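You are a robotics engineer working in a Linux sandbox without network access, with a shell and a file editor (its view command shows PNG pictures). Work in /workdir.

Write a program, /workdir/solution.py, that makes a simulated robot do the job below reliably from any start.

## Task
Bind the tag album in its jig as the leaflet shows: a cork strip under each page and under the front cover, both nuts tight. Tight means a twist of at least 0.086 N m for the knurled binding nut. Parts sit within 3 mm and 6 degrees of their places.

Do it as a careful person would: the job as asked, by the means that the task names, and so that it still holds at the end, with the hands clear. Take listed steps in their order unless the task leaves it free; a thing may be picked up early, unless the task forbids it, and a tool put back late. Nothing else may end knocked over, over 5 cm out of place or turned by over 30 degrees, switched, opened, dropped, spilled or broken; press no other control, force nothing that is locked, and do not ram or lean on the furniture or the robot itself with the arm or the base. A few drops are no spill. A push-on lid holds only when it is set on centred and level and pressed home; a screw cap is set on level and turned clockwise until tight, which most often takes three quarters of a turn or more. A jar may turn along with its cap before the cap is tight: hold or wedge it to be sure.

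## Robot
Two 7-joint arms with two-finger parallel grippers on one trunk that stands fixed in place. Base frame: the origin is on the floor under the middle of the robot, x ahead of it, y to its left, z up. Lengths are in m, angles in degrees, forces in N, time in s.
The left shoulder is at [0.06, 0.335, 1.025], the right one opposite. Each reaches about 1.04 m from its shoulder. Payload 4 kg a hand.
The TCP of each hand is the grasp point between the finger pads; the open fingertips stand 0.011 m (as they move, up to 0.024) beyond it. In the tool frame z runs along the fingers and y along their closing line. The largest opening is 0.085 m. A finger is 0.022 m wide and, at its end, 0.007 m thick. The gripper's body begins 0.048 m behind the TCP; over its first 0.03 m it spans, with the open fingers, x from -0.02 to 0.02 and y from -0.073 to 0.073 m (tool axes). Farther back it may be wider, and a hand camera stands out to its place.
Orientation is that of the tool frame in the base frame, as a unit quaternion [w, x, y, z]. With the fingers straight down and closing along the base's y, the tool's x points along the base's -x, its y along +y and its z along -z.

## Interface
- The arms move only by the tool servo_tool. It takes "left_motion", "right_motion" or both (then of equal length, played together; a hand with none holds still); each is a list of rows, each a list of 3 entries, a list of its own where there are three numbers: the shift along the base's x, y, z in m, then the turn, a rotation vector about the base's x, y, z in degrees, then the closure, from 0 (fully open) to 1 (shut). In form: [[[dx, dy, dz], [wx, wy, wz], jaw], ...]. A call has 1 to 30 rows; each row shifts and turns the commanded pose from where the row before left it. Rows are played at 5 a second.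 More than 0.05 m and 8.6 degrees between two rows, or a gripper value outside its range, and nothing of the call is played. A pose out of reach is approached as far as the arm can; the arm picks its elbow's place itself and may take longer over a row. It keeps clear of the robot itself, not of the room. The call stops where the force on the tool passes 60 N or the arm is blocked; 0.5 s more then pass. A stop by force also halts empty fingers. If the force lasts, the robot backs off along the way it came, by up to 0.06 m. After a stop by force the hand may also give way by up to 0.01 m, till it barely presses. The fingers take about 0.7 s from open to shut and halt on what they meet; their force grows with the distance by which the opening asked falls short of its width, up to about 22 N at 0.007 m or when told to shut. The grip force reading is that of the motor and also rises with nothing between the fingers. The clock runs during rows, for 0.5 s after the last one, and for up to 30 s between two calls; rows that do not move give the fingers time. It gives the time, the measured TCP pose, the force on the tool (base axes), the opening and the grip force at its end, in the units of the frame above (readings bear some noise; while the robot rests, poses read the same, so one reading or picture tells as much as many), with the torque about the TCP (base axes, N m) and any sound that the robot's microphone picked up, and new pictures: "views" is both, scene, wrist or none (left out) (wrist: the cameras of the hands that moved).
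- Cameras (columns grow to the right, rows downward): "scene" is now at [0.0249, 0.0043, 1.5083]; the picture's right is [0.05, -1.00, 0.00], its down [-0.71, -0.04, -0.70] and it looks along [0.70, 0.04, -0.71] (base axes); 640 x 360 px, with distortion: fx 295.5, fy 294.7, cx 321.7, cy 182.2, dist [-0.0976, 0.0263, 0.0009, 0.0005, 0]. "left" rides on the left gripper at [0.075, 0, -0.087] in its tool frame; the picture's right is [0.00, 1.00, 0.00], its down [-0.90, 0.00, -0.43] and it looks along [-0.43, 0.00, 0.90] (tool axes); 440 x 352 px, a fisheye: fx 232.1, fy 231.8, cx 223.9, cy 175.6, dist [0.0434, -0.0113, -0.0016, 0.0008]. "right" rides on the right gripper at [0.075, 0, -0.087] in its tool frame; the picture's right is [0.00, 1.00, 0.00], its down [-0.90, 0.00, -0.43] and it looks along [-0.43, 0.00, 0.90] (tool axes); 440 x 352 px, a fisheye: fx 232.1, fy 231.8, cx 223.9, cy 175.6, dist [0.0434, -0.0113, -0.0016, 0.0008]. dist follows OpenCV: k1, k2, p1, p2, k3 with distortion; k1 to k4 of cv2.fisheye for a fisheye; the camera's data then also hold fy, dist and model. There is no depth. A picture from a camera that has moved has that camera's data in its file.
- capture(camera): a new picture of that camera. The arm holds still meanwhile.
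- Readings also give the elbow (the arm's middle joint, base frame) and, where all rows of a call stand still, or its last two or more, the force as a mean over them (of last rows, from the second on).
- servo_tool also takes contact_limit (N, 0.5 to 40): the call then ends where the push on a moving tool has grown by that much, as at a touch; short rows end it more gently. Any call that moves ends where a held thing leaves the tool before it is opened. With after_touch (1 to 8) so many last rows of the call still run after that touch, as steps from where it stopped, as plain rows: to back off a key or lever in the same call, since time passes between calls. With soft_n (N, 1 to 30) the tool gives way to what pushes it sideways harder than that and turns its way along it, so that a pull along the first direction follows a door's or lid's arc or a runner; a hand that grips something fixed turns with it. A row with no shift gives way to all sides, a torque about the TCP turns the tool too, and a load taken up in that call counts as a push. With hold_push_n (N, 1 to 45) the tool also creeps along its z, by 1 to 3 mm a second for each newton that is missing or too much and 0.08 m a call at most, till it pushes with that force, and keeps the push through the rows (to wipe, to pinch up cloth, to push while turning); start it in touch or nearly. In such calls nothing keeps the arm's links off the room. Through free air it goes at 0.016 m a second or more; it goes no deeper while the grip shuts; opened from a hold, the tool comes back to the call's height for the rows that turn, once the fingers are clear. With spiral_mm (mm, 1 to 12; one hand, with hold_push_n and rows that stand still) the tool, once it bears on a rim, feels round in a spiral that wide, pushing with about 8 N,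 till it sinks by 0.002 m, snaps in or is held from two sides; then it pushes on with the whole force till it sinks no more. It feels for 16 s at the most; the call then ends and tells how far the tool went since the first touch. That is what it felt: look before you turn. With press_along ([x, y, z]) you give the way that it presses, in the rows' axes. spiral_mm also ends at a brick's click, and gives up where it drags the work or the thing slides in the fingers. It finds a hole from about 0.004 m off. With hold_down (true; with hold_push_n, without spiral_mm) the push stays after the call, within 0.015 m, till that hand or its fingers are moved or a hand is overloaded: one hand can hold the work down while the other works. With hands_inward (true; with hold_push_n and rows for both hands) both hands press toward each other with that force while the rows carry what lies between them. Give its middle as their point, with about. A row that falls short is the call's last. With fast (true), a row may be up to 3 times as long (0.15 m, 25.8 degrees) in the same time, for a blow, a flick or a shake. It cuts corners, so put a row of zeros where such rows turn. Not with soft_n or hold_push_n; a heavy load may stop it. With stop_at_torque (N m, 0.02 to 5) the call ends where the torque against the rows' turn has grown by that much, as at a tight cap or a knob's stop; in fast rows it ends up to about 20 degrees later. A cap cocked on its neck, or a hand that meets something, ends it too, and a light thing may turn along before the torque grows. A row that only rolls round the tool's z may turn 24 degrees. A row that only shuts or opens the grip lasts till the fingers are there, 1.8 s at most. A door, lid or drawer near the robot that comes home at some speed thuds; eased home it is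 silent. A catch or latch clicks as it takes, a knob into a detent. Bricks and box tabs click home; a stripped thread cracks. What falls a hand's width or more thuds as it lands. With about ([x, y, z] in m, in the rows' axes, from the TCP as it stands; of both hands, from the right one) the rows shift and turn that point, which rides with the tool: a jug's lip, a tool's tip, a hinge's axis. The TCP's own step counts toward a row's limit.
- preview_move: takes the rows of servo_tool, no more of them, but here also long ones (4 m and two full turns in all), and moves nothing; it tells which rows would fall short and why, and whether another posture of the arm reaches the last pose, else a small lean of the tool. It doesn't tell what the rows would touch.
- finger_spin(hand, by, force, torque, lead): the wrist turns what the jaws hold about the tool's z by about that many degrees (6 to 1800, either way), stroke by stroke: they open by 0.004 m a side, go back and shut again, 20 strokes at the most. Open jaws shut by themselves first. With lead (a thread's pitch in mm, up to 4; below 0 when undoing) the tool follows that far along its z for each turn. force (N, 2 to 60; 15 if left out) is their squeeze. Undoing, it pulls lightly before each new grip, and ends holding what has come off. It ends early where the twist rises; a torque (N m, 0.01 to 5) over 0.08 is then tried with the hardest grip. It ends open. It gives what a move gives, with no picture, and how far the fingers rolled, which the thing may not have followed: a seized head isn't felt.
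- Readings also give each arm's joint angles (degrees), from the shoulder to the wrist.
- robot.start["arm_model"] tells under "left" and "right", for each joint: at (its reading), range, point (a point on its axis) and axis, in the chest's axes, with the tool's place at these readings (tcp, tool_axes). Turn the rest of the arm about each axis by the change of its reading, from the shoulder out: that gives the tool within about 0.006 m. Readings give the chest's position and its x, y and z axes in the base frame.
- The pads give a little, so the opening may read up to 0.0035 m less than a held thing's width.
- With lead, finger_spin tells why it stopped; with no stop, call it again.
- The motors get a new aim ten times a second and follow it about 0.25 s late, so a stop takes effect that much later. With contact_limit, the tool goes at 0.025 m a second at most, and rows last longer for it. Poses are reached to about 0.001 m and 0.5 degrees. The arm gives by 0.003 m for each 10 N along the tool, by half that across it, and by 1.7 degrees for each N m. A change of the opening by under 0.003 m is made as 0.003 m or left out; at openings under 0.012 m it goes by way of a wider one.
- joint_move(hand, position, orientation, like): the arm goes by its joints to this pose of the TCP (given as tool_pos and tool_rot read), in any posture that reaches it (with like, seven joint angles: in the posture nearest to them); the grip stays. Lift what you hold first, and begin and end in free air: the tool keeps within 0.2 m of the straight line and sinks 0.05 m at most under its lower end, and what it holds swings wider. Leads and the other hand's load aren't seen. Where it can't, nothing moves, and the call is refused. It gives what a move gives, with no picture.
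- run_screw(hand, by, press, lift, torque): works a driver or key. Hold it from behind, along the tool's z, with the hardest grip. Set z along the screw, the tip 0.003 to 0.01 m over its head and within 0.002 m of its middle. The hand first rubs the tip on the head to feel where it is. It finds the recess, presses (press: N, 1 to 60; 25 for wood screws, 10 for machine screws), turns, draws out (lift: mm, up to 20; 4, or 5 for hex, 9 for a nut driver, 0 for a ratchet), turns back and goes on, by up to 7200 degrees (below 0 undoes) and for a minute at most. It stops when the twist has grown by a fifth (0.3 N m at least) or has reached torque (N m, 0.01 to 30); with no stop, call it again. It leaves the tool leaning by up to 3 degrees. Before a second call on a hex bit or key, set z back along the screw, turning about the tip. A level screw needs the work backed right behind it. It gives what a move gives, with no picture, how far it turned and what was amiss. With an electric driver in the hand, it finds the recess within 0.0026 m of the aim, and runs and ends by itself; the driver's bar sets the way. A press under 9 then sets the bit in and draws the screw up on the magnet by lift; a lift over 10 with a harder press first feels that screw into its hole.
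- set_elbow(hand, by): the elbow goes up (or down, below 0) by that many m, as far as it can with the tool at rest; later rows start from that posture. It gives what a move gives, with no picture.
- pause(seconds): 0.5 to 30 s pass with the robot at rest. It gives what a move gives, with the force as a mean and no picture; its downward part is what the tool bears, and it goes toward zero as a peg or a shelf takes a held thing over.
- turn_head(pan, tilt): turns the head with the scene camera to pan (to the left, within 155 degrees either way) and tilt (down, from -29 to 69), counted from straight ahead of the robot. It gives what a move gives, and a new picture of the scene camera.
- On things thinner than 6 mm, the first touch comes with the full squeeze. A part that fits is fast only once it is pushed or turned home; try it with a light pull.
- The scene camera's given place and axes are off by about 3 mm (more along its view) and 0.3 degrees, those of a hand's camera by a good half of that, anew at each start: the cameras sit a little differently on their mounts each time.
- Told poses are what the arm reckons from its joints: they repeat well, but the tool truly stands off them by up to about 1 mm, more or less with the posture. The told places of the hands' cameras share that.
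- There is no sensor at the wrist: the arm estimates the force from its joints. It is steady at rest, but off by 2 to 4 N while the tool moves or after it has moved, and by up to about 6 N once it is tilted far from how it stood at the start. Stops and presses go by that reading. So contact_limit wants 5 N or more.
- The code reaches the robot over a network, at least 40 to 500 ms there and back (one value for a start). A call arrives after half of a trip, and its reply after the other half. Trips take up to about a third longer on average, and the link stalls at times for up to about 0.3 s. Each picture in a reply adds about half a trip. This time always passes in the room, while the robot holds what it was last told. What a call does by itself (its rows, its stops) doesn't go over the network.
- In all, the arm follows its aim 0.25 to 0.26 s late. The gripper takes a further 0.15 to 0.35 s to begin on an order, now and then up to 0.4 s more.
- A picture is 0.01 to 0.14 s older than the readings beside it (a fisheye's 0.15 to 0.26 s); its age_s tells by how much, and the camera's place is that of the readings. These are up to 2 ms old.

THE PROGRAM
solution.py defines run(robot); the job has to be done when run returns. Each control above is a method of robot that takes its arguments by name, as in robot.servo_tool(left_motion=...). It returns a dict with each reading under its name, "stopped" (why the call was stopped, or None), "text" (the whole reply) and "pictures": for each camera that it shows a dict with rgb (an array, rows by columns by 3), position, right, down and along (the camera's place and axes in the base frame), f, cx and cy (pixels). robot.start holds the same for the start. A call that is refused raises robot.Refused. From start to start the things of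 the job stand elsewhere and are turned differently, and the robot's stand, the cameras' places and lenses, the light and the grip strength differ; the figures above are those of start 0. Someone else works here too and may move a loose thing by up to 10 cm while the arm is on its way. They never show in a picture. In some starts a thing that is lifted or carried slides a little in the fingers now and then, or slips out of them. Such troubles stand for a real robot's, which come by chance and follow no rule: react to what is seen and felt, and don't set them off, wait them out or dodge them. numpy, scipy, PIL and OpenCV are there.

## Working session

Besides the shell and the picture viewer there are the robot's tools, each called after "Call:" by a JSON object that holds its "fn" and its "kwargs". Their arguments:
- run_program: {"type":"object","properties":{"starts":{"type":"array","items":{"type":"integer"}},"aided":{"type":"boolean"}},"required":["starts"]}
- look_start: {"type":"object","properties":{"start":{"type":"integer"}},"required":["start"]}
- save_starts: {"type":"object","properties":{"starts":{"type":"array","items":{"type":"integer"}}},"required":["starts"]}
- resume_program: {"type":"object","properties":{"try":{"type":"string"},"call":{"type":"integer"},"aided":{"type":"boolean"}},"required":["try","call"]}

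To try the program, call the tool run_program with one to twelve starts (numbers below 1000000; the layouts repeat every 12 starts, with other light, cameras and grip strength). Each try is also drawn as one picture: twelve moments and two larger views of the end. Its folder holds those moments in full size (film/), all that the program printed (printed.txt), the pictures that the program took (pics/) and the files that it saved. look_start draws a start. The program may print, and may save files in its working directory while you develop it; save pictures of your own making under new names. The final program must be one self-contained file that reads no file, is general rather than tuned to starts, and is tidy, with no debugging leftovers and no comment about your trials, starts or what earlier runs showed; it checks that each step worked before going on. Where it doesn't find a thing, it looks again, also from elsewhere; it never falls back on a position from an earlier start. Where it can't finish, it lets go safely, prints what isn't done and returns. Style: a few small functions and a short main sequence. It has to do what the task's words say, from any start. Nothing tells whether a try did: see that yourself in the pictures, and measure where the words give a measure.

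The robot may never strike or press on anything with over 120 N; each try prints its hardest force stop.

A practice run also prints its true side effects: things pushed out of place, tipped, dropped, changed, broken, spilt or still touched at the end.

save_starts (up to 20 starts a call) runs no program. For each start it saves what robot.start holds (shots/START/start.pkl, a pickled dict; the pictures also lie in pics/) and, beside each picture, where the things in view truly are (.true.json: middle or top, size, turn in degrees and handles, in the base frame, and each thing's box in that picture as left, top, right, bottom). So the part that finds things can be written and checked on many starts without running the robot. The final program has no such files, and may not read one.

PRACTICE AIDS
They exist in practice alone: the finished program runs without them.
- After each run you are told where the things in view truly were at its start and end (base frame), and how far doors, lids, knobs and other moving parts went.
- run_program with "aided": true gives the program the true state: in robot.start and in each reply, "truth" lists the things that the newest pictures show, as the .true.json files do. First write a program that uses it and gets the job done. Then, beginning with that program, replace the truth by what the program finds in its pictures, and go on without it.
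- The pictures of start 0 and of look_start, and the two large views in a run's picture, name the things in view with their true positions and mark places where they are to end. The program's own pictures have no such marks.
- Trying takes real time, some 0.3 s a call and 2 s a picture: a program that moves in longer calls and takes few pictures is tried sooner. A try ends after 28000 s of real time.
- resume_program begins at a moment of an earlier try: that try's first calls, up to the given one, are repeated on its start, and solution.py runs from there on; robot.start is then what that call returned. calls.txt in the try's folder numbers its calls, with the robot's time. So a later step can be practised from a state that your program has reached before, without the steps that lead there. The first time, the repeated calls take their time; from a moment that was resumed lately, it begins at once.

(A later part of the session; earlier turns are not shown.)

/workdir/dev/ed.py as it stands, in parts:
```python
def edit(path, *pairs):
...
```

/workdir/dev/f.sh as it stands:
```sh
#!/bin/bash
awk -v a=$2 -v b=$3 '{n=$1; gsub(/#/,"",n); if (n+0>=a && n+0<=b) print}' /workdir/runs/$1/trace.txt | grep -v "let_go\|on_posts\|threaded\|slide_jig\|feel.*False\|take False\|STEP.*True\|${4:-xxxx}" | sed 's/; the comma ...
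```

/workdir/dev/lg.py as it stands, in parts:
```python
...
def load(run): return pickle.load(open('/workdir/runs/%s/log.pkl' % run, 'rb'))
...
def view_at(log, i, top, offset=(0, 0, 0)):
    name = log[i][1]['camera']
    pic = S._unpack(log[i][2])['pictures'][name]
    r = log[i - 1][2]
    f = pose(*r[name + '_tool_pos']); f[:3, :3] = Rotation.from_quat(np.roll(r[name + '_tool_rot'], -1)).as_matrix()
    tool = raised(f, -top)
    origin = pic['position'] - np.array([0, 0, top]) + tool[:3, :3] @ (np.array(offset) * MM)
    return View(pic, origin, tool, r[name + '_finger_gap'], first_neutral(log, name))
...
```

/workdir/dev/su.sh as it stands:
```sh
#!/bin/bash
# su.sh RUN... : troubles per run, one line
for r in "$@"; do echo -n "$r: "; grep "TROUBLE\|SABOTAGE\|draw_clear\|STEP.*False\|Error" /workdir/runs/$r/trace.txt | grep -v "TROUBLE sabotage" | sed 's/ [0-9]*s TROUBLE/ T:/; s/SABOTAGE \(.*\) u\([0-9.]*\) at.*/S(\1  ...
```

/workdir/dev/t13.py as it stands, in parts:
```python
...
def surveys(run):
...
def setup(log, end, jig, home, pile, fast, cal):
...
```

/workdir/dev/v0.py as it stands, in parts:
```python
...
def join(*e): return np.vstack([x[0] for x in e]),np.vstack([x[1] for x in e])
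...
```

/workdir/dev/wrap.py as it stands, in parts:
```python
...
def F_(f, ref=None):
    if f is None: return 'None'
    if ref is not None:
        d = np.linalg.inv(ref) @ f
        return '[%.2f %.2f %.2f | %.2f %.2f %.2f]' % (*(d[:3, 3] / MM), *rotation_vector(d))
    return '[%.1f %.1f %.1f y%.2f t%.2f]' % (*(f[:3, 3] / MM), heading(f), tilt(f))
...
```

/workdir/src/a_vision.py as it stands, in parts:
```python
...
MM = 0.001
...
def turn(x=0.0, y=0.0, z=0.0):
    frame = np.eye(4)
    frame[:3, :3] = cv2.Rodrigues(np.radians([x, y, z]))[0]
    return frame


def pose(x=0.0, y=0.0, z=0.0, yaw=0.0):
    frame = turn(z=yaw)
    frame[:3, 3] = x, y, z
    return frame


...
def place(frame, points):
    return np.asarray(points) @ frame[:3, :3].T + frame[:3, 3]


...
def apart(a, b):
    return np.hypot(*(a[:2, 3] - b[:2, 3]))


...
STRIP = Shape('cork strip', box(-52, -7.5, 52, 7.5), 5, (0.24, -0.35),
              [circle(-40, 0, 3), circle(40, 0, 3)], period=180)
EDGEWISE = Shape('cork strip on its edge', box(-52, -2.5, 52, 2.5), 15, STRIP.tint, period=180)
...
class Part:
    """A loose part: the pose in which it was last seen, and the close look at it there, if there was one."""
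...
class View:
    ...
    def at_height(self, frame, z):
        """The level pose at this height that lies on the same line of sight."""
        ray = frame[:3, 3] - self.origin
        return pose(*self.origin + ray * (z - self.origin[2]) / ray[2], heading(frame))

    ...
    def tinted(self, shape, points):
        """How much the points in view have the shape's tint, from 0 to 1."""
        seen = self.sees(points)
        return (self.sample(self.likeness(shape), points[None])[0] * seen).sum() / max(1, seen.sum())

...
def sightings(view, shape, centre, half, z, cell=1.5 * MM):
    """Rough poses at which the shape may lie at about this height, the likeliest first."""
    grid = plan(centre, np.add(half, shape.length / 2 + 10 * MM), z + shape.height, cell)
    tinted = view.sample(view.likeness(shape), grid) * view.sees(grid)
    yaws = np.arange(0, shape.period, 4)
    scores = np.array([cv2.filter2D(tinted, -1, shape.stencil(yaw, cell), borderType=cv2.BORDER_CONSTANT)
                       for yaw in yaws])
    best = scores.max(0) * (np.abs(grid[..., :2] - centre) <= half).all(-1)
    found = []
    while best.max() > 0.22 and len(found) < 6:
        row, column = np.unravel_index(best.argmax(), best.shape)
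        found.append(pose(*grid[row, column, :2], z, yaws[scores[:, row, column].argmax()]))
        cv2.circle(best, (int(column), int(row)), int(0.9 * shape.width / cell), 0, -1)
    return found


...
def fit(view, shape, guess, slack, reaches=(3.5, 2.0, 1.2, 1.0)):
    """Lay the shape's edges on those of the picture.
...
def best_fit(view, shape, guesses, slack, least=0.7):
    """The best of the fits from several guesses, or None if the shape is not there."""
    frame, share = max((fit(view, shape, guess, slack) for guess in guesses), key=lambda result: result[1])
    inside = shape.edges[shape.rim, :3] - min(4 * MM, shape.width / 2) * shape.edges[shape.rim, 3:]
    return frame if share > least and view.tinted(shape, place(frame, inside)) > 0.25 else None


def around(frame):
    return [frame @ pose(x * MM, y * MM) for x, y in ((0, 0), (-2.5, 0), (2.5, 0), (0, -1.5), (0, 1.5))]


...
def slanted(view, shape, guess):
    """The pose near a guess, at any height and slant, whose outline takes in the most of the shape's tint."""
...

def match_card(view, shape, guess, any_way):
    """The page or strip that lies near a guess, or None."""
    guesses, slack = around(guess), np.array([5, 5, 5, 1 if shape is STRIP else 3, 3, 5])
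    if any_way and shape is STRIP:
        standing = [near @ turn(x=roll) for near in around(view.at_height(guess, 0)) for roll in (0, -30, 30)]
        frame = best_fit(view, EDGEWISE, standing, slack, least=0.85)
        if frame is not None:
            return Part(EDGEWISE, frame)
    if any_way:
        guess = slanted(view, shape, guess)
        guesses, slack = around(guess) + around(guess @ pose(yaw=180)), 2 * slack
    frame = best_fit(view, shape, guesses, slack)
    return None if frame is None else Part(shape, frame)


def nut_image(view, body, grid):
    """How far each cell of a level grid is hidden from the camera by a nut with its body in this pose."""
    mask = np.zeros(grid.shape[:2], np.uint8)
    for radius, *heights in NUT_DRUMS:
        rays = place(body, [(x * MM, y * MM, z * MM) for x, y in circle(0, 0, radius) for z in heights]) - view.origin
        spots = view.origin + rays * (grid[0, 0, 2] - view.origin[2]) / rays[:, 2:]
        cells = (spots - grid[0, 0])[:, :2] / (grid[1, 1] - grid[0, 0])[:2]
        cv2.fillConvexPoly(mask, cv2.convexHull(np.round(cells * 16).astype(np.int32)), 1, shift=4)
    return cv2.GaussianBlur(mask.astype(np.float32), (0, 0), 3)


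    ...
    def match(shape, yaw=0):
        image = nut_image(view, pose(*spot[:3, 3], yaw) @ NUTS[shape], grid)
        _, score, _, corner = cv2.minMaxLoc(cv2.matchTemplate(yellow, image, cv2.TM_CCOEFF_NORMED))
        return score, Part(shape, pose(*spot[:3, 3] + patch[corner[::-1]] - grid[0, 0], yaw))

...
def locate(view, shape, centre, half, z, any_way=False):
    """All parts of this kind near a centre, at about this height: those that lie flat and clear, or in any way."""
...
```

```bash
cd /workdir && cat > /tmp/t19.py <<'E'
import sys; sys.path.insert(0,'/workdir/dev')
from t13 import *
ims=[]
for run, end, close in (('022_start3', 388, None), ('021_start3', 145, 148), ('021_start3', 193, None)):
    log = load(run)
    st = [s for s in surveys(run) if s[0] == end][0]
    b, views, truth = setup(log, *st)
    if close: views.append(view_at(log, close, *st[-1]['right']))
    t = [t for t in truth if 'cork' in t['name'] and t['tilt'] == 90][0]
    tf = pose(*t['centre'][:2], 0, t['yaw'])
    for v in views:
        gs = [g for g in sightings(v, STRIP, v.origin[:2], (0.18, 0.19), 7*MM) if apart(g, tf) < 0.03]
        ge = [g for g in sightings(v, EDGEWISE, v.origin[:2], (0.18, 0.19), 0) if apart(g, tf) < 0.03]
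        sl = np.array([5,5,5,1,3,5])
        print(run, [F_(g, tf) for g in gs], [F_(g, tf) for g in ge], 'truefit %.2f' % fit(v, EDGEWISE, tf, sl)[1], 'tint %.2f' % v.tinted(STRIP, place(tf, [[x*MM,0,0.015] for x in range(-45,46,5)])),
           ['%.2f' % max(fit(v, EDGEWISE, n, sl)[1] for n in around(v.at_height(g, 0))) for g in gs], ['%.2f' % max(fit(v, EDGEWISE, n, sl)[1] for n in around(g)) for g in ge])
E
python3 /tmp/t19.py
```

```text
022_start3 ['[1.09 2.32 7.00 | 0.00 0.00 7.00]'] ['[6.45 3.01 0.00 | 0.00 0.00 -1.00]', '[-1.03 2.47 0.00 | 0.00 0.00 -1.00]', '[12.80 2.56 0.00 | 0.00 0.00 -1.00]', '[-7.38 2.91 0.00 | 0.00 0.00 -1.00]', '[18.16 3.25 0.00 | 0.00 0.00 -1.00]', '[24.51 2.81 0.00 | 0.00 0.00 -1.00]'] truefit 0.99 tint 0.47 ['0.62'] ['1.00', '1.00', '0.53', '0.74', '0.53', '0.50']
022_start3 [] [] truefit 0.92 tint 0.01 [] []
022_start3 [] ['[-1.22 -0.20 0.00 | 0.00 0.00 -1.00]', '[5.13 -0.64 0.00 | 0.00 0.00 -1.00]', '[10.50 0.04 0.00 | 0.00 0.00 -1.00]', '[-7.57 0.24 0.00 | 0.00 0.00 -1.00]', '[16.84 -0.40 0.00 | 0.00 0.00 -1.00]', '[-12.93 -0.44 0.00 | 0.00 0.00 -1.00]'] truefit 1.00 tint 0.68 [] ['1.00', '1.00', '0.47', '0.74', '0.43', '0.47']
022_start3 [] ['[-2.50 -4.37 0.00 | 0.00 0.00 -1.00]', '[-8.85 -3.92 0.00 | 0.00 0.00 -1.00]', '[2.86 -3.68 0.00 | 0.00 0.00 -1.00]', '[-14.21 -4.61 0.00 | 0.00 0.00 -1.00]', '[-20.56 -4.17 0.00 | 0.00 0.00 -1.00]', '[-25.93 -4.86 0.00 | 0.00 0.00 3.00]'] truefit 1.00 tint 0.21 [] ['0.75', '0.56', '0.75', '0.55', '0.52', '0.50']
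021_start3 ['[3.87 0.24 7.00 | 0.00 0.00 -7.00]'] ['[0.82 1.63 0.00 | 0.00 0.00 1.00]', '[6.20 2.13 0.00 | 0.00 0.00 1.00]', '[12.53 1.47 0.00 | 0.00 0.00 1.00]', '[-4.57 1.13 0.00 | 0.00 0.00 1.00]', '[17.92 1.97 0.00 | 0.00 0.00 1.00]', '[-10.90 1.79 0.00 | 0.00 0.00 1.00]'] truefit 1.00 tint 0.63 ['0.88'] ['1.00', '0.97', '0.46', '0.98', '0.43', '0.71']
021_start3 [] [] truefit 0.92 tint 0.11 [] []
021_start3 [] ['[2.47 -0.70 0.00 | 0.00 0.00 1.00]', '[-5.03 -0.98 0.00 | 0.00 0.00 1.00]', '[7.85 -0.20 0.00 | 0.00 0.00 1.00]'] truefit 1.00 tint 0.58 [] ['1.00', '1.00', '0.48']
021_start3 [] ['[-3.41 -4.56 0.00 | 0.00 0.00 1.00]', '[-8.80 -5.06 0.00 | 0.00 0.00 1.00]', '[2.92 -5.23 0.00 | 0.00 0.00 1.00]', '[-15.12 -4.40 0.00 | 0.00 0.00 1.00]', '[-20.51 -4.90 0.00 | 0.00 0.00 1.00]', '[-25.90 -5.40 0.00 | 0.00 0.00 1.00]'] truefit 0.74 tint 0.12 [] ['0.99', '0.72', '0.84', '0.44', '0.41', '0.38']
021_start3 [] ['[0.07 -1.25 0.00 | 0.00 0.00 -3.00]', '[5.46 -0.75 0.00 | 0.00 0.00 -3.00]', '[11.79 -1.41 0.00 | 0.00 0.00 -3.00]', '[-6.26 -0.58 0.00 | 0.00 0.00 -3.00]', '[19.28 -1.13 0.00 | 0.00 0.00 -3.00]', '[25.61 -1.80 0.00 | 0.00 0.00 -3.00]'] truefit 1.00 tint 0.76 [] ['1.00', '0.74', '0.46', '1.00', '0.42', '0.63']
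021_start3 ['[6.17 -5.61 7.00 | 0.00 0.00 13.00]', '[20.44 -1.78 7.00 | 0.00 0.00 9.00]', '[-9.04 -8.28 7.00 | 0.00 0.00 13.00]'] ['[17.83 3.83 0.00 | 0.00 0.00 9.00]', '[6.83 0.72 0.00 | 0.00 0.00 13.00]', '[23.21 4.33 0.00 | 0.00 0.00 9.00]', '[11.28 2.39 0.00 | 0.00 0.00 9.00]', '[2.39 -0.95 0.00 | 0.00 0.00 13.00]', '[9.00 -9.11 0.00 | 0.00 0.00 13.00]'] truefit 0.63 tint 0.69 ['0.81', '0.57', '0.58'] ['0.87', '0.85', '0.59', '0.64', '0.84', '0.81']
021_start3 [] [] truefit 0.83 tint 0.76 [] []
021_start3 ['[6.51 -4.89 7.00 | 0.00 0.00 13.00]', '[20.78 -1.06 7.00 | 0.00 0.00 13.00]'] ['[15.84 2.66 0.00 | 0.00 0.00 9.00]', '[4.85 -0.45 0.00 | 0.00 0.00 13.00]', '[9.29 1.21 0.00 | 0.00 0.00 9.00]', '[21.22 3.16 0.00 | 0.00 0.00 9.00]', '[8.18 -9.33 0.00 | 0.00 0.00 17.00]'] truefit 0.62 tint 0.66 ['0.79', '0.50'] ['0.60', '0.87', '0.86', '0.59', '0.79']
021_start3 ['[-0.02 -4.14 7.00 | 0.00 0.00 9.00]', '[-15.23 -6.80 7.00 | 0.00 0.00 9.00]'] ['[4.70 -9.96 0.00 | 0.00 0.00 13.00]', '[0.26 -11.63 0.00 | 0.00 0.00 13.00]', '[-2.85 -0.64 0.00 | 0.00 0.00 9.00]', '[-8.24 -1.14 0.00 | 0.00 0.00 9.00]'] truefit 0.79 tint 0.47 ['0.79', '0.53'] ['0.78', '0.83', '0.78', '0.53']
```

```bash
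cd /workdir && cat > /tmp/e.py <<'E'
import sys; sys.path.insert(0, '/workdir/dev')
from ed import edit
edit('src/a_vision.py',
 (('def match_card(', 'def nut_image'), '''def match_card(view, shape, guess, any_way):
    """The page or strip that lies near a guess, or None."""
    guesses, slack = around(guess), np.array([5, 5, 5, 1 if shape.period < 360 else 3, 3, 5])
    if any_way:
        guess = slanted(view, shape, guess)
        guesses, slack = around(guess) + around(guess @ pose(yaw=180)), 2 * slack
    if shape is EDGEWISE:
        guesses = [near @ turn(x=roll) for near in guesses for roll in (0, -30, 30)]
    frame = best_fit(view, shape, guesses, slack, least=0.9 if shape is EDGEWISE else 0.7)
    return None if frame is None else Part(shape, frame)


'''),
 ('int(0.9 * shape.width / cell)', 'int(0.9 * max(shape.width, shape.height) / cell)'),
 ('''    found = []
    for guess in sightings(view, shape, centre, half, z):''', '''    found = locate(view, EDGEWISE, centre, half, max(0, z - 7 * MM)) if any_way and shape is STRIP else []
    for guess in sightings(view, shape, centre, half, z):'''))
E
python3 /tmp/e.py && dev/build.sh "" && python3 dev/t13.py 021_start3:145 021_start3:193 021_start3:288 021_start3:356 022_start3:388 022_start3:435 022_start3:453 020_start3:823 2>&1 | cut -c1-260 | head -70
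cat > /tmp/t20.py <<'E'
# EDGEWISE on all close looks at strips
import sys, re; sys.path.insert(0,'/workdir/dev')
from t13 import *
def work(run):
    log = load(run); cal = (.8, (0,0,0)); out = []
    for l in open('runs/%s/trace.txt' % run):
        m = re.search(r'tune_camera right top (\S+) offset \[(.*?)\]', l)
        if m: cal = float(m.group(1)), [float(x) for x in m.group(2).split()]
        m = re.match(r'#(\d+) \S+ look_again \w+ cork strip \[(\S+) (\S+) (\S+) .*true (.*) q', l)
        if m and log[int(m.group(1))][1]['camera'] == 'right':
            v = view_at(log, int(m.group(1)), *cal)
            f = locate(v, EDGEWISE, np.array([float(m.group(2)), float(m.group(3))]) * MM, (0.02, 0.02), max(0, float(m.group(4)) - 7) * MM)
            t = int(m.group(5).split('t')[-1])
            if f or 40 < t < 140: out.append('%s #%s true %s: %s' % (run, m.group(1), m.group(5), [F_(p.frame) for p in f]))
    return out
with Pool(2) as p:
    for o in p.imap(work, ['021_start3', '022_start3', '020_start3', '020_start5', '022_start7']): print('\n'.join(o))
E
python3 /tmp/t20.py
```

```text
021_start3 #145 12s pile 1 cor[709 -81 0 y50 t0] e1(true z7 y51 t90)
021_start3 #193 38s pile 1 cor[717 -80 6 y63 t0] e2(true z16 y64 t166) cork strip-1
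021_start3 #288 38s pile 1 cor[712 -99 4 y24 t0] e1(true z11 y26 t148) cork strip-1
021_start3 #356 31s pile 1 cor[738 -88 6 y59 t0] e2(true z5 y57 t176) cor[709 -82 0 y54 t0] e1(true z7 y54 t90)
022_start3 #388 13s pile 1 cor[708 -81 0 y48 t0] e1(true z7 y49 t90)
022_start3 #435 38s pile 1 cor[705 -62 10 y75 t2] e0(true z16 y-109 t52) cork strip-1
022_start3 #453 41s pile 1 cor[703 -69 5 y76 t1] e7(true z16 y-109 t52) cork strip-1

021_start3 #148 true 708 -82 0 y51 t90: ['[708.0 -83.9 -1.3 y50.74 t0.62]']
021_start3 #359 true 739 -91 0 y57 t176: ['[735.0 -87.9 9.5 y57.33 t30.55]']
021_start3 #387 true 739 -91 0 y57 t176: ['[735.2 -89.1 7.5 y56.54 t30.47]']
021_start3 #390 true 739 -91 0 y57 t176: ['[728.9 -99.8 16.1 y57.80 t31.16]']
021_start3 #394 true 739 -91 0 y57 t176: ['[736.1 -88.7 20.0 y57.40 t31.36]']
021_start3 #455 true 708 -82 0 y54 t90: []
021_start3 #459 true 708 -82 0 y54 t90: []
021_start3 #489 true 728 -69 0 y-115 t6: ['[725.9 -69.4 3.0 y67.39 t30.21]']
021_start3 #559 true 731 -70 0 y-112 t6: ['[710.4 -79.8 -1.1 y67.62 t0.70]']
021_start3 #563 true 731 -70 0 y-112 t6: ['[710.2 -79.6 -1.4 y67.31 t0.74]']
021_start3 #593 true 727 -71 0 y-117 t6: ['[707.4 -81.5 -1.4 y63.84 t0.66]']
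021_start3 #597 true 727 -71 0 y-117 t6: ['[706.7 -81.8 -3.0 y63.65 t1.06]']
022_start3 #597 true 708 -83 0 y49 t90: []
022_start3 #601 true 708 -83 0 y49 t90: []
022_start3 #627 true 703 -80 0 y64 t90: []
022_start3 #631 true 709 -58 0 y-102 t142: ['[703.7 -59.6 12.2 y76.78 t30.44]']
022_start3 #665 true 710 -83 0 y54 t0: ['[703.3 -59.6 3.2 y80.27 t30.52]']
022_start3 #669 true 710 -83 0 y54 t0: ['[701.7 -67.9 3.5 y80.36 t30.82]']
020_start3 #1089 true 723 -126 3 y86 t34: ['[720.7 -122.5 4.7 y86.78 t30.52]']
020_start3 #1093 true 723 -126 3 y86 t34: ['[720.6 -125.2 1.5 y86.67 t30.15]']
020_start5 #923 true 662 -139 0 y52 t8: ['[662.4 -129.9 26.4 y51.56 t31.08]', '[654.4 -140.3 25.0 y51.59 t31.06]']
020_start5 #927 true 662 -139 0 y52 t8: ['[662.3 -130.6 26.9 y52.16 t31.30]', '[670.4 -120.3 25.5 y51.33 t31.25]', '[655.5 -139.3 27.4 y51.98 t31.29]']
020_start5 #964 true 660 -137 0 y51 t12: ['[669.7 -130.4 28.0 y51.66 t30.86]', '[656.4 -134.1 31.4 y51.13 t31.08]']
020_start5 #997 true 660 -137 0 y51 t12: ['[667.4 -132.5 31.1 y51.80 t30.95]', '[664.4 -136.2 29.9 y51.29 t30.95]', '[677.8 -119.7 30.7 y51.72 t30.99]']
020_start5 #1001 true 660 -137 0 y51 t12: ['[668.1 -132.4 26.8 y51.57 t30.70]', '[659.2 -130.9 28.3 y51.40 t31.05]']
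020_start5 #1072 true 663 -137 0 y50 t12: ['[674.8 -126.7 30.8 y50.33 t30.81]']
020_start5 #1076 true 663 -137 0 y50 t12: ['[669.3 -133.9 24.2 y50.37 t30.98]', '[678.5 -122.8 24.7 y51.49 t31.10]', '[656.0 -136.8 27.2 y49.85 t31.31]']
020_start5 #1109 true 663 -137 0 y50 t13: ['[654.9 -138.2 25.2 y49.73 t31.29]']
020_start5 #1113 true 663 -137 0 y50 t13: ['[670.5 -133.4 27.0 y49.63 t31.25]']
020_start5 #1150 true 663 -137 0 y49 t13: ['[673.7 -129.3 28.1 y50.26 t30.78]', '[681.5 -120.0 28.8 y51.19 t30.83]']
020_start5 #1217 true 665 -135 0 y50 t12: ['[673.4 -129.1 31.2 y49.89 t31.03]']
```

```bash
cd /workdir && cat > /tmp/e.py <<'E'
import sys; sys.path.insert(0, '/workdir/dev')
from ed import edit
edit('src/a_vision.py',
 ('''    if shape is EDGEWISE:
        guesses = [near @ turn(x=roll) for near in guesses for roll in (0, -30, 30)]
''', ''))
E
python3 /tmp/e.py && dev/build.sh "" && python3 /tmp/t20.py | cut -c1-110; (echo "SEED=1; PLAN=[(STRIP,7),(PINK,3),(NUT,4)]"; cat dev/scenario_src.py) > dev/scenario.py; dev/build.sh ""; cp -r src dev/src_v6
```

```text
021_start3 #148 true 708 -82 0 y51 t90: ['[708.0 -83.9 -1.3 y50.74 t0.62]']
021_start3 #455 true 708 -82 0 y54 t90: []
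021_start3 #459 true 708 -82 0 y54 t90: []
021_start3 #559 true 731 -70 0 y-112 t6: ['[710.4 -79.8 -1.1 y67.62 t0.70]']
021_start3 #563 true 731 -70 0 y-112 t6: ['[710.2 -79.6 -1.4 y67.31 t0.74]']
021_start3 #593 true 727 -71 0 y-117 t6: ['[707.4 -81.5 -1.4 y63.84 t0.66]']
021_start3 #597 true 727 -71 0 y-117 t6: ['[706.7 -81.8 -3.0 y63.65 t1.06]']
022_start3 #597 true 708 -83 0 y49 t90: []
022_start3 #601 true 708 -83 0 y49 t90: []
022_start3 #627 true 703 -80 0 y64 t90: []
```

Call:
{"fn": "run_program", "kwargs": {"starts": [3,10], "aided": true}}

```text
start 3: the program ran to its end; ended at 1005 s after 516 calls; force stops 0; side effects: album back tipped; album back was pushed out of place; album jig was pushed out of place; picture: runs/023_start3/film.png
truly, at the start (base frame, m): cork strip middle [0.723, -0.129, 0.812], turned 8.0 degrees; green page middle [0.75, 0.336, 0.814], turned 169.0 degrees; cork strip middle [0.729, -0.174, 0.812], turned 8.0 degrees; pink page middle [0.717, 0.169, 0.814], turned 169.0 degrees; cork strip middle [0.735, -0.218, 0.812], turned 8.0 degrees; brown front cover middle [0.734, 0.253, 0.811], turned 169.0 degrees; knurled binding nut middle [0.7, 0.037, 0.806], turned -109.0 degrees; knurled binding nut middle [0.664, -0.037, 0.806], turned -74.0 degrees
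truly, at the end (base frame, m): cork strip middle [0.713, -0.086, 0.802], turned 42.0 degrees; green page middle [0.75, 0.336, 0.814], turned 169.0 degrees; cork strip middle [0.729, -0.174, 0.812], turned 8.0 degrees; pink page middle [0.717, 0.169, 0.814], turned 169.0 degrees; cork strip middle [0.735, -0.218, 0.812], turned 8.0 degrees; brown front cover middle [0.734, 0.253, 0.811], turned 169.0 degrees; knurled binding nut middle [0.656, 0.111, 0.806], turned -108.0 degrees; knurled binding nut middle [0.642, -0.165, 0.806], turned 2.0 degrees; blue back cover middle [0.743, -0.052, 0.804], turned -92.0 degrees; binding jig middle [0.663, -0.007, 0.811], turned -90.0 degrees; strip rest middle [0.729, -0.174, 0.805], turned -82.0 degrees; page rest middle [0.734, 0.253, 0.805], turned -101.0 degrees; album leaflet middle [0.943, 0.088, 0.94], turned -90.0 degrees
truly, parts that move: middle left small parts cabinet drawer slides from 0 (shut) to 125 (open) mm: 0 at the start, 0 to 0 on the way, 0 at the end; top left small parts cabinet drawer slides from 0 (shut) to 125 (open) mm: 0 at the start, 0 to 0 on the way, 0 at the end; right low cupboard door turns from 0 (shut) to 108 (open) degrees: 0 at the start, 0 to 0 on the way, 0 at the end; left low cupboard door turns from 0 (shut) to 108 (open) degrees: 0 at the start, 0 to 0 on the way, 0 at the end; bottom left small parts cabinet drawer slides from 0 (shut) to 125 (open) mm: 0 at the start, 0 to 0 on the way, 0 at the end
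Trouble: the right hand did not arrive: stopped in row 2 (right hand): the held thing left the tool; the commanded pose is now the measured one.
Trouble: the cork strip is not where it was.
Trouble: the cork strip is not where it was.
Trouble: the cork strip is not where it was.
Trouble: the cork strip is not where it was.
Trouble: the fingers did not get round the pink page.
Trouble: there is no free ground in reach.
Trouble: the cork strip is not where it was.
Trouble: the cork strip is not where it was.
Trouble: the cork strip is not where it was.
Trouble: the cork strip is not where it was.
Trouble: the cork strip is not where it was.
Trouble: the cork strip is not where it was.
Trouble: the cork strip is not where it was.
Trouble: the cork strip is not where it was.
Trouble: the cork strip is not where it was.
stopped for development

start 10: the program ran to its end; ended at 1968 s after 966 calls; force stops 0; side effects: album jig was pushed out of place; picture: runs/023_start10/film.png
truly, at the start (base frame, m): cork strip middle [0.705, -0.164, 0.812], turned 6.0 degrees; green page middle [0.754, 0.32, 0.814], turned 175.0 degrees; cork strip middle [0.71, -0.208, 0.812], turned 6.0 degrees; pink page middle [0.74, 0.151, 0.814], turned 175.0 degrees; cork strip middle [0.714, -0.253, 0.812], turned 6.0 degrees; brown front cover middle [0.747, 0.235, 0.811], turned 175.0 degrees; knurled binding nut middle [0.699, -0.073, 0.806], turned -102.0 degrees; knurled binding nut middle [0.671, -0.006, 0.806], turned -99.0 degrees; blue back cover middle [0.775, 0.01, 0.835], turned -90.0 degrees
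truly, at the end (base frame, m): cork strip middle [0.705, -0.164, 0.812], turned 5.0 degrees; green page middle [0.754, 0.32, 0.814], turned 175.0 degrees; cork strip middle [0.712, -0.211, 0.812], turned 4.0 degrees; pink page middle [0.741, 0.151, 0.814], turned 174.0 degrees; cork strip middle [0.715, -0.256, 0.812], turned 4.0 degrees; brown front cover middle [0.747, 0.235, 0.811], turned 175.0 degrees; knurled binding nut middle [0.66, -0.075, 0.829], turned -123.0 degrees; knurled binding nut middle [0.636, 0.133, 0.806], turned -134.0 degrees; strip rest middle [0.712, -0.211, 0.805], turned -86.0 degrees; page rest middle [0.747, 0.235, 0.805], turned -95.0 degrees; blue back cover middle [0.671, -0.011, 0.835], turned -88.0 degrees; binding jig middle [0.67, -0.011, 0.811], turned -88.0 degrees; album leaflet middle [0.929, -0.009, 0.94], turned -86.0 degrees; top left small parts cabinet drawer middle [0.875, -0.605, 0.994], slid to 0.0 (shut 0.0, open 0.125); middle left small parts cabinet drawer middle [0.875, -0.605, 0.897], slid to 0.0 (shut 0.0, open 0.125)
truly, parts that move: middle left small parts cabinet drawer slides from 0 (shut) to 125 (open) mm: 0 at the start, 0 to 0 on the way, 0 at the end; top left small parts cabinet drawer slides from 0 (shut) to 125 (open) mm: 0 at the start, 0 to 0 on the way, 0 at the end; right low cupboard door turns from 0 (shut) to 108 (open) degrees: 0 at the start, 0 to 0 on the way, 0 at the end; left low cupboard door turns from 0 (shut) to 108 (open) degrees: 0 at the start, 0 to 0 on the way, 0 at the end
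Trouble: the nut slipped out of the fingers.
Trouble: the cork strip slipped out of the fingers.
Trouble: the cork strip slipped out of the fingers.
Trouble: the fingers did not get round the cork strip.
stopped for development
```

```bash
cd /workdir; dev/su.sh 023_start3 023_start10; dev/f.sh 023_start3 20 240 'xx' 190 | sed 's/fro\[[^]]*\] gre\[[^]]*\] pin\[[^]]*\]//; s/survey jig \[[^]]*\]/survey/' | cut -c1-140| head -70
```

```text
023_start3: #129 S(st 0.48) #151 DRAW #158 DRAW #159 T: the right hand did not arrive: stopped in row 2 (right hand):  #176 T: the st is not where it was #194 T: the st is not where it was #211 T: the st is not where it was #229 T: the st is not where it was #229 453s attempt STEP _home ['st'] False #242 S(pink 0.50) #280 DRAW #280 T: the fingers did not get round the pink #330 T: there is no free ground in reach #349 T: the st is not where it was #367 T: the st is not where it was #385 T: the st is not where it was #403 T: the st is not where it was #403 772s attempt STEP drop_once ['pink'] False #410 DRAW #422 S(nut 0.48) #444 T: the st is not where it was #462 T: the st is not where it was #480 T: the st is not where it was #498 T: the st is not where it was #516 T: the st is not where it was #516 1004s attempt STEP drop_once ['nut'] False 
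023_start10: #80 T: the nut slipped out of the fingers #103 DRAW #164 S(st 0.80) #229 S(st 0.40) #251 DRAW #301 S(st 0.20) #335 T: the st slipped out of the fingers #380 S(st 0.66) #412 T: the st slipped out of the fingers #457 S(st 0.48) #518 S(st 0.36) #562 S(st 0.15) #595 DRAW #595 T: the fingers did not get round the st #658 S(pink 0.87) #724 S(pink 0.32) #773 S(pink 0.89) #833 DRAW #845 S(nut 0.44) #866 DRAW #878 S(nut 0.18) #900 DRAW #916 S(nut 0.81) #938 DRAW #950 S(nut 0.67) 
#23 feel right True off [-0.10 -0.40 -10.53 | -0.11 0.00 -0.11] F [-2.3, 1.6, 3.6]
#25 feel right True off [-0.10 0.30 -10.53 | -0.11 0.00 -0.11] F [-0.7, 2.1, 1.7]
#26 touch right -0.77 at [712.0 -78.0 0.0 y180.00 t0.00]
#33 tune_camera right top 0.8011 offset [-0.37  0.8   1.32] jig [775.1 8.6 0.0 y-90.11 t0.00] true 775 10 17 y-90 t0
#39 feel left True off [-0.30 0.00 -9.83 | 0.23 -0.00 -0.34] F [-0.6, 0.8, 2.3]
#41 feel left True off [-0.20 0.20 -9.83 | 0.23 -0.00 0.23] F [-1.2, 0.1, 2.1]
#42 touch left -1.47 at [708.0 102.0 0.0 y180.00 t0.00]
#49 tune_camera left top 0.8004 offset [-1.18  0.89  1.27] jig [774.9 10.1 0.0 y-90.11 t0.00] true 775 10 17 y-90 t0
#49 choose_spot [663.0 -8.5 0.0 y-90.00 t0.00]
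#54 look_again True nut [664.3 -38.5 0.0 y-0.00 t0.00] true 664 -37 0 y-74 t0 q0.97
#54 inspect True right [210   0   0] blocked 0
#60 take True right [210   0   0] gap 0.0192
#67 set_down [654.0 -206.0 26.0 y180.00 t0.00]
#72 look_again True nut [700.3 37.5 -0.0 y-0.00 t0.00] true 700 37 0 y-109 t0 q0.97
#72 inspect True left [150   0   0] blocked 0
#78 take True left [150   0   0] gap 0.0196
#85 set_down [656.0 112.0 26.3 y150.00 t0.00]
#109 tune_camera left top 0.8004 offset [-1.07  0.89  0.67] jig [662.8 -6.7 0.0 y-90.24 t0.00] true 663 -7 17 y-90 t0
#117 tune_camera right top 0.8011 offset [-0.43  0.82  1.08] jig [663.2 -8.4 0.0 y-90.22 t0.00] true 663 -7 17 y-90 t0
#121 look_again True st [722.9 -130.6 10.0 y7.79 t0.00] true 723 -129 10 y8 t0 q1.00
#121 inspect True right [180.   0.   0.] blocked 0
#127 take True right [180.   0.   0.] gap 0.0148
#129 SABOTAGE st u0.48 at [705.3 -79.4 68.5 y44.77 t0.16]
#145 survey  cor[729 -175 8 y7 t0] cor[735 -220 7 y7 t0] cor[709 -83 0 y46 t0] nut[657
#148 look_again False st on its edge [709.4 -84.9 0.0 y46.76 t0.00] true 709 -83 0 y47 t90 q1.00
#150 feel right True off [3.02 -1.24 -30.35 | 0.13 0.54 0.01] F [-2.1, -0.9, -0.2]
#151 draw_clear tool [723.7 -91.6 50.6 y-133.33 t0.83] F [-1.2, 2.4, 5.7]
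#151 inspect False right [ 1.8e+02  0.0e+00 -2.0e-02] blocked 0
#155 look_again False st on its edge [709.4 -84.4 0.0 y46.55 t0.00] true 709 -83 0 y47 t90 q0.99
#157 feel right True off [-0.77 0.46 -27.90 | 0.03 -0.36 -0.15] F [-0.9, 1.0, 0.8]
#158 draw_clear tool [721.2 -95.7 49.4 y-133.33 t0.26] F [0.3, 1.4, 2.1]
#158 inspect False right [180.   0.   0.] blocked 0
   #159 servo_tool: stopped in row 2 (right hand): the held thing left the tool
#159 TROUBLE the right hand did not arrive: stopped in row 2 (right hand): the held thing left the tool
#173 survey  cor[710 -83 6 y42 t0] cor[729 -176 6 y8 t0] cor[735 -220 7 y7 t0] nut[657 
#176 TROUBLE the st is not where it was
#191 survey  cor[729 -175 7 y8 t0] cor[735 -221 6 y7 t0] cor[695 -67 46 y57 t31] nut[6
#194 TROUBLE the st is not where it was
#208 survey  cor[729 -175 8 y8 t0] cor[735 -221 6 y7 t0] cor[698 -80 34 y-127 t33] nut[
#211 TROUBLE the st is not where it was
#226 survey  cor[708 -85 4 y42 t1] cor[729 -175 7 y7 t0] cor[735 -219 8 y7 t0] nut[65
#229 TROUBLE the st is not where it was
#229 attempt STEP _home ['st'] False
#234 look_again True pink page [716.9 169.6 10.0 y168.74 t0.00]  q0.99
#234 inspect True left [0. 0. 0.] blocked 0
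#240 take True left [0. 0. 0.] gap 0.0560
```

View /workdir/runs/023_start3/film.png

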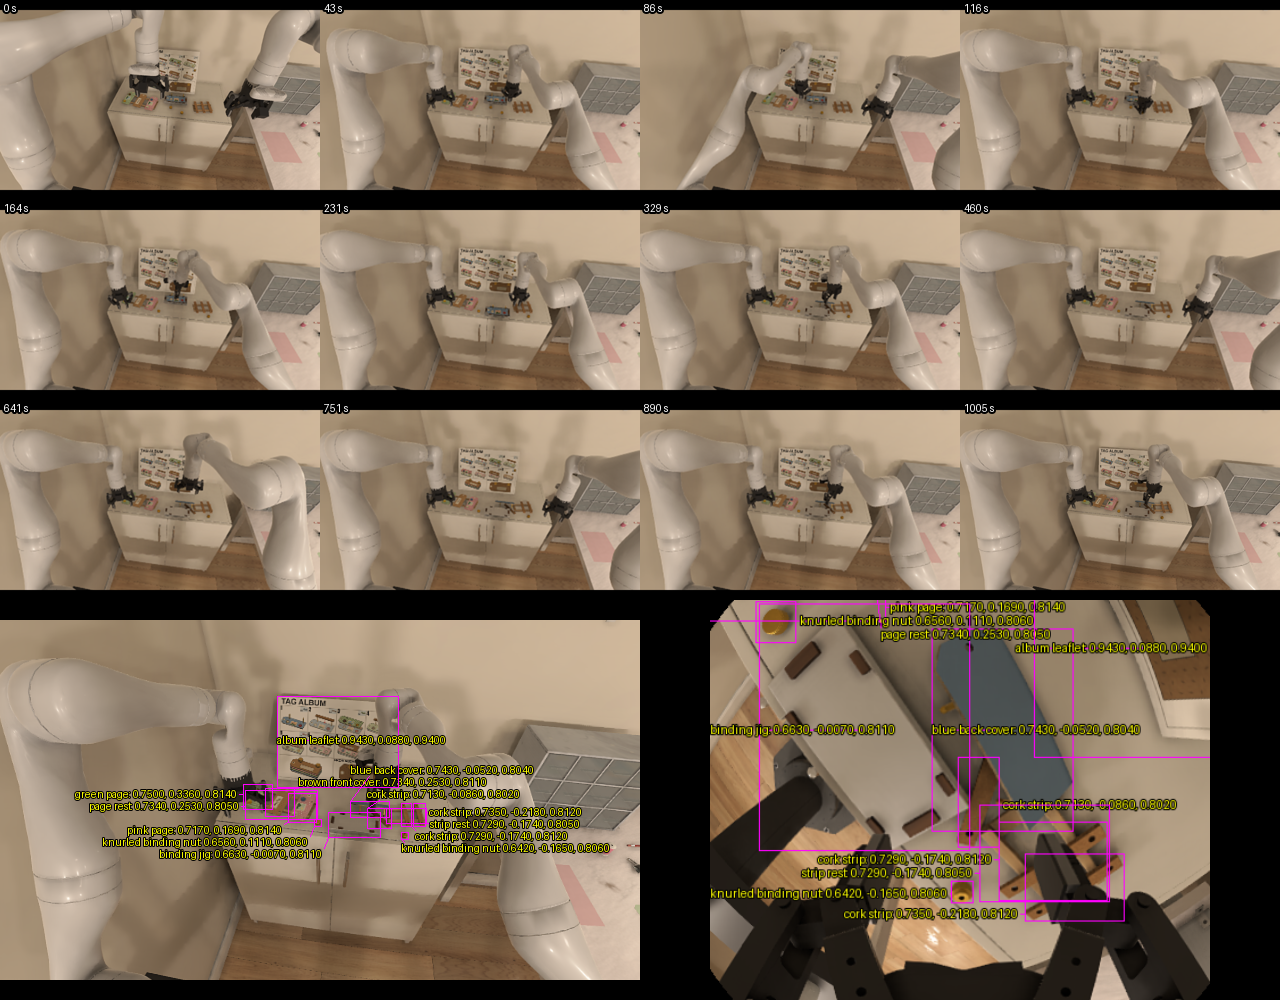

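```bash
cd /workdir && wc -l src/* && cat src/b_arm.py
```

```text
  445 src/a_vision.py
  205 src/b_arm.py
  212 src/c_bench.py
  567 src/d_job.py
 1429 total


# ---------------------------------------------------------------- the arms

REACH = 0.724            # from the shoulder to the wrist, a little short of the stretched arm
HAND_LENGTH = 0.3095     # from the wrist to the TCP
CAMERA = (0.075, 0, -0.087)     # its place in the tool
USUAL_TOP = 0.8          # where the search for the work top begins


class Trouble(Exception):
    """A step did not work."""


def hand(frame, lean=0.0):
    """The tool pose that points down on a frame and closes along its y, leaning toward its camera."""
    return frame @ np.diag([-1.0, 1.0, -1.0, 1.0]) @ turn(y=lean)


def backed(tool, by):
    return tool @ pose(z=-by)


def jaw_for(gap):
    return float(np.clip(1 - gap / 0.085, 0, 1))


class Arm:
    """One arm with its gripper and its camera."""

    def __init__(self, robot, name):
        self.robot, self.name, self.reading = robot, name, robot.start
        self.side = 1 if name == 'left' else -1
        self.top, self.jaw = USUAL_TOP, 0.0
        self.camera_offset, self.neutral = np.zeros(3), None
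        self.aim = self.tool     # the commanded pose; the measured one scatters round it
        self.load = None         # while it holds a part: that part, and its pose in the tool

    def call(self, control, **arguments):
        """Run a control; gives the reason if it was stopped."""
        try:
            self.reading = getattr(self.robot, control)(**arguments)
        except self.robot.Refused as refusal:
            raise Trouble(f'{control} was refused: {refusal}')
        return self.reading['stopped']

    @property
    def gap(self):
        return self.reading[f'{self.name}_finger_gap']

    @property
    def tool(self):
        frame = pose(*self.reading[f'{self.name}_tool_pos'])
        frame[:3, :3] = Rotation.from_quat(np.roll(self.reading[f'{self.name}_tool_rot'], -1)).as_matrix()
        return raised(frame, -self.top)

    @property
    def shoulder(self):
        return np.array([0.06, 0.335 * self.side, 1.025 - self.top])

    def correct_top(self, rise):
        self.top += rise
        self.aim = raised(self.aim, -rise)

    def stretch(self, tool):
        return np.linalg.norm(backed(tool, HAND_LENGTH)[:3, 3] - self.shoulder)

    def roll(self, tool):
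        """How far the wrist stands from one end of its turn for this pose, 0 to 360 degrees."""
        x, y, _ = backed(tool, HAND_LENGTH)[:3, 3] - self.shoulder
        return self.side * (heading(tool) - np.degrees(np.arctan2(y, x))) % 360

    def reaches(self, tool):
        """Whether the arm can take this pose without swinging its elbow out to the wall on the left."""
        at_wall = self.name == 'left' and tool[1, 2] < -0.35
        return self.stretch(tool) <= REACH + 0.006 and 25 < self.roll(tool) < 335 and not at_wall

    def within_reach(self, tool):
        """The pose, drawn level toward the shoulder as far as is needed."""
        way = self.shoulder[:2] - tool[:2, 3]
        for _ in range(200):
            if self.stretch(tool) <= REACH:
                break
            tool = pose(*way / np.linalg.norm(way) * 2 * MM) @ tool
        return tool

    def leaned(self, tool):
        """The pose, tilted about the TCP toward the shoulder as far as is needed."""
        x, y = self.shoulder[:2] - tool[:2, 3]
        axis = np.array([-y, x, 0]) @ tool[:3, :3] / np.hypot(x, y)
        lean = next((lean for lean in range(25) if self.stretch(tool @ turn(*axis * lean)) <= REACH), 25)
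        return self.within_reach(tool @ turn(*axis * lean))

    def path_to(self, goal, step):
        """Poses along the straight line, rolling the way round that the wrist can go."""
        start = self.aim
        roll = 180 - self.reading[f'{self.name}_joint angles'][6]
        roll += wrap(self.roll(start) - roll)
        axis = np.cross(start[:3, 2], goal[:3, 2])
        lean = np.degrees(axis / np.sinc(np.arctan2(np.linalg.norm(axis), start[:3, 2] @ goal[:3, 2]) / np.pi))
        spin = rotation_vector(np.linalg.inv(turn(*lean) @ start) @ goal)[2]
        spin += 360 * round((self.side * (roll - self.roll(goal)) - spin) / 360)
        shift = goal[:3, 3] - start[:3, 3]
        count = int(max(np.linalg.norm(shift) / step, np.hypot(spin, np.linalg.norm(lean)) / 8)) + 1
        return [moved(start @ turn(z=spin * share), shift * share, lean * share)
                for share in np.arange(1, count + 1) / count]

    def follow(self, path, **options):
        """Go through these poses, in rows of whole tenths of a millimetre; gives the reason if it was stopped."""
        rows, now = [], self.aim
        for frame in path:
            shift = np.round((frame - now)[:3, 3], 4)
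            rotation = np.round(rotation_vector(frame @ np.linalg.inv(now)), 2)
            rows.append([shift.tolist(), rotation.tolist(), self.jaw])
            now = moved(now, shift, rotation)
        for first in range(0, len(rows), 30):
            stopped = self.call('servo_tool', **{f'{self.name}_motion': rows[first:first + 30]}, **options)
            if stopped:
                break
        self.aim = self.tool if stopped else now
        if self.load and ('left the tool' in (stopped or '') or self.gap < self.load[0].shape.narrowest - 4 * MM):
            (part, _), self.load = self.load, None
            raise Trouble(f'the {part.shape.name} slipped out of the fingers')
        return stopped

    def move(self, goal, step=0.04, gap=None):
        if gap is not None:
            self.jaw = jaw_for(gap)
        stopped = self.follow(self.path_to(goal, step))
        miss = np.linalg.norm((self.tool - goal)[:3, 3])
        self.aim = mix(self.aim, self.tool, 1 if miss > 3 * MM else 0.1)
        if stopped or miss > 8 * MM:
            raise Trouble(f'the {self.name} hand did not arrive: {stopped or "it fell short"}')

    def feel(self, goal, step=0.003, force=6):
        """Move gently; tells whether something was met on the way."""
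        return bool(self.follow(self.path_to(goal, step), contact_limit=force))

    def rub(self, tool, radius):
        """Sweep a star round a pose while sinking from just under it, to bring holes over posts."""
        corners = [self.aim]
        for corner in range(8):
            x, y, _ = pose(yaw=90 + 154 * corner)[:3, 0] * radius * (corner < 7)
            corners.append(tool @ pose(x, y, (0.6 + 0.12 * corner) * MM))
        self.follow([frame for start, end in zip(corners, corners[1:]) for frame in between(start, end, 4)[1:]])

    def work_down(self, tool_at, height, floor, goal, rubs=(1.5, 2, 2.5, 3)):
        """Lower a part toward a floor, rubbing ever wider while it is held up above a goal; gives its height.

        tool_at(z) is the tool pose that goes with the part at height z, and height() measures the part.
        """
        for radius in (*rubs, None):
            self.feel(tool_at(floor), step=1.5 * MM, force=5)
            z = height()
            if z < goal or radius is None:
                return z
            self.rub(tool_at(z), radius * MM)

    def grip(self, gap):
        self.jaw = jaw_for(gap)
        self.follow([self.aim])

    def look(self):
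        self.call('pause', seconds=0.5)
        picture = self.robot.capture(camera=self.name)['pictures'][self.name]
        if self.neutral is None:
            self.neutral = commonest_tint(picture['rgb'])
        origin = picture['position'] - np.array([0, 0, self.top]) + self.tool[:3, :3] @ self.camera_offset
        return View(picture, origin, self.tool, self.gap, self.neutral)

    def touch(self, spot):
        """The height at which the shut fingertips meet what lies at about this spot."""
        tool = raised(hand(spot), fingertip(0))
        self.move(raised(tool, 0.02), gap=0)
        self.move(raised(tool, 0.01))
        heights = []
        while len(heights) < 2 or abs(heights[-1] - heights[-2]) > 0.7 * MM:
            if len(heights) > 5 or not self.feel(raised(tool, -0.012), step=1.2 * MM):
                raise Trouble('the fingertips found no firm surface')
            heights.append(self.tool[2, 3] - fingertip(0))
            self.move(raised(self.aim, 4 * MM))
        return heights[-1] + 0.7 * MM

    def unfold(self):
        """Go to the posture from which the whole bench is worked: elbow up, wrist free to turn."""
        tool = hand(pose(0.45, 0.33 * self.side, 1.03, 90 * self.side))
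        orientation = np.roll(Rotation.from_matrix(tool[:3, :3]).as_quat(), 1)
        self.call('joint_move', hand=self.name, position=tool[:3, 3].tolist(),
                  orientation=orientation.tolist(), like=[-10, 15, -10, 90, 3, 75, 85])
        self.aim = self.tool

    def lift(self, by, step=0.04):
        self.move(self.within_reach(raised(self.aim, by)), step)

    def rise(self, height=0.095):
        """Bring the fingertips above the posts."""
        if self.aim[2, 3] < height - 5 * MM:
            self.lift(height - self.aim[2, 3])

    def stand_aside(self):
        """Make room for the other arm."""
        tool = hand(pose(0.56, 0.3 * self.side, 0.13, 200 * self.side))
        if apart(self.tool, tool) > 0.02:
            self.rise()
            self.move(tool)
```

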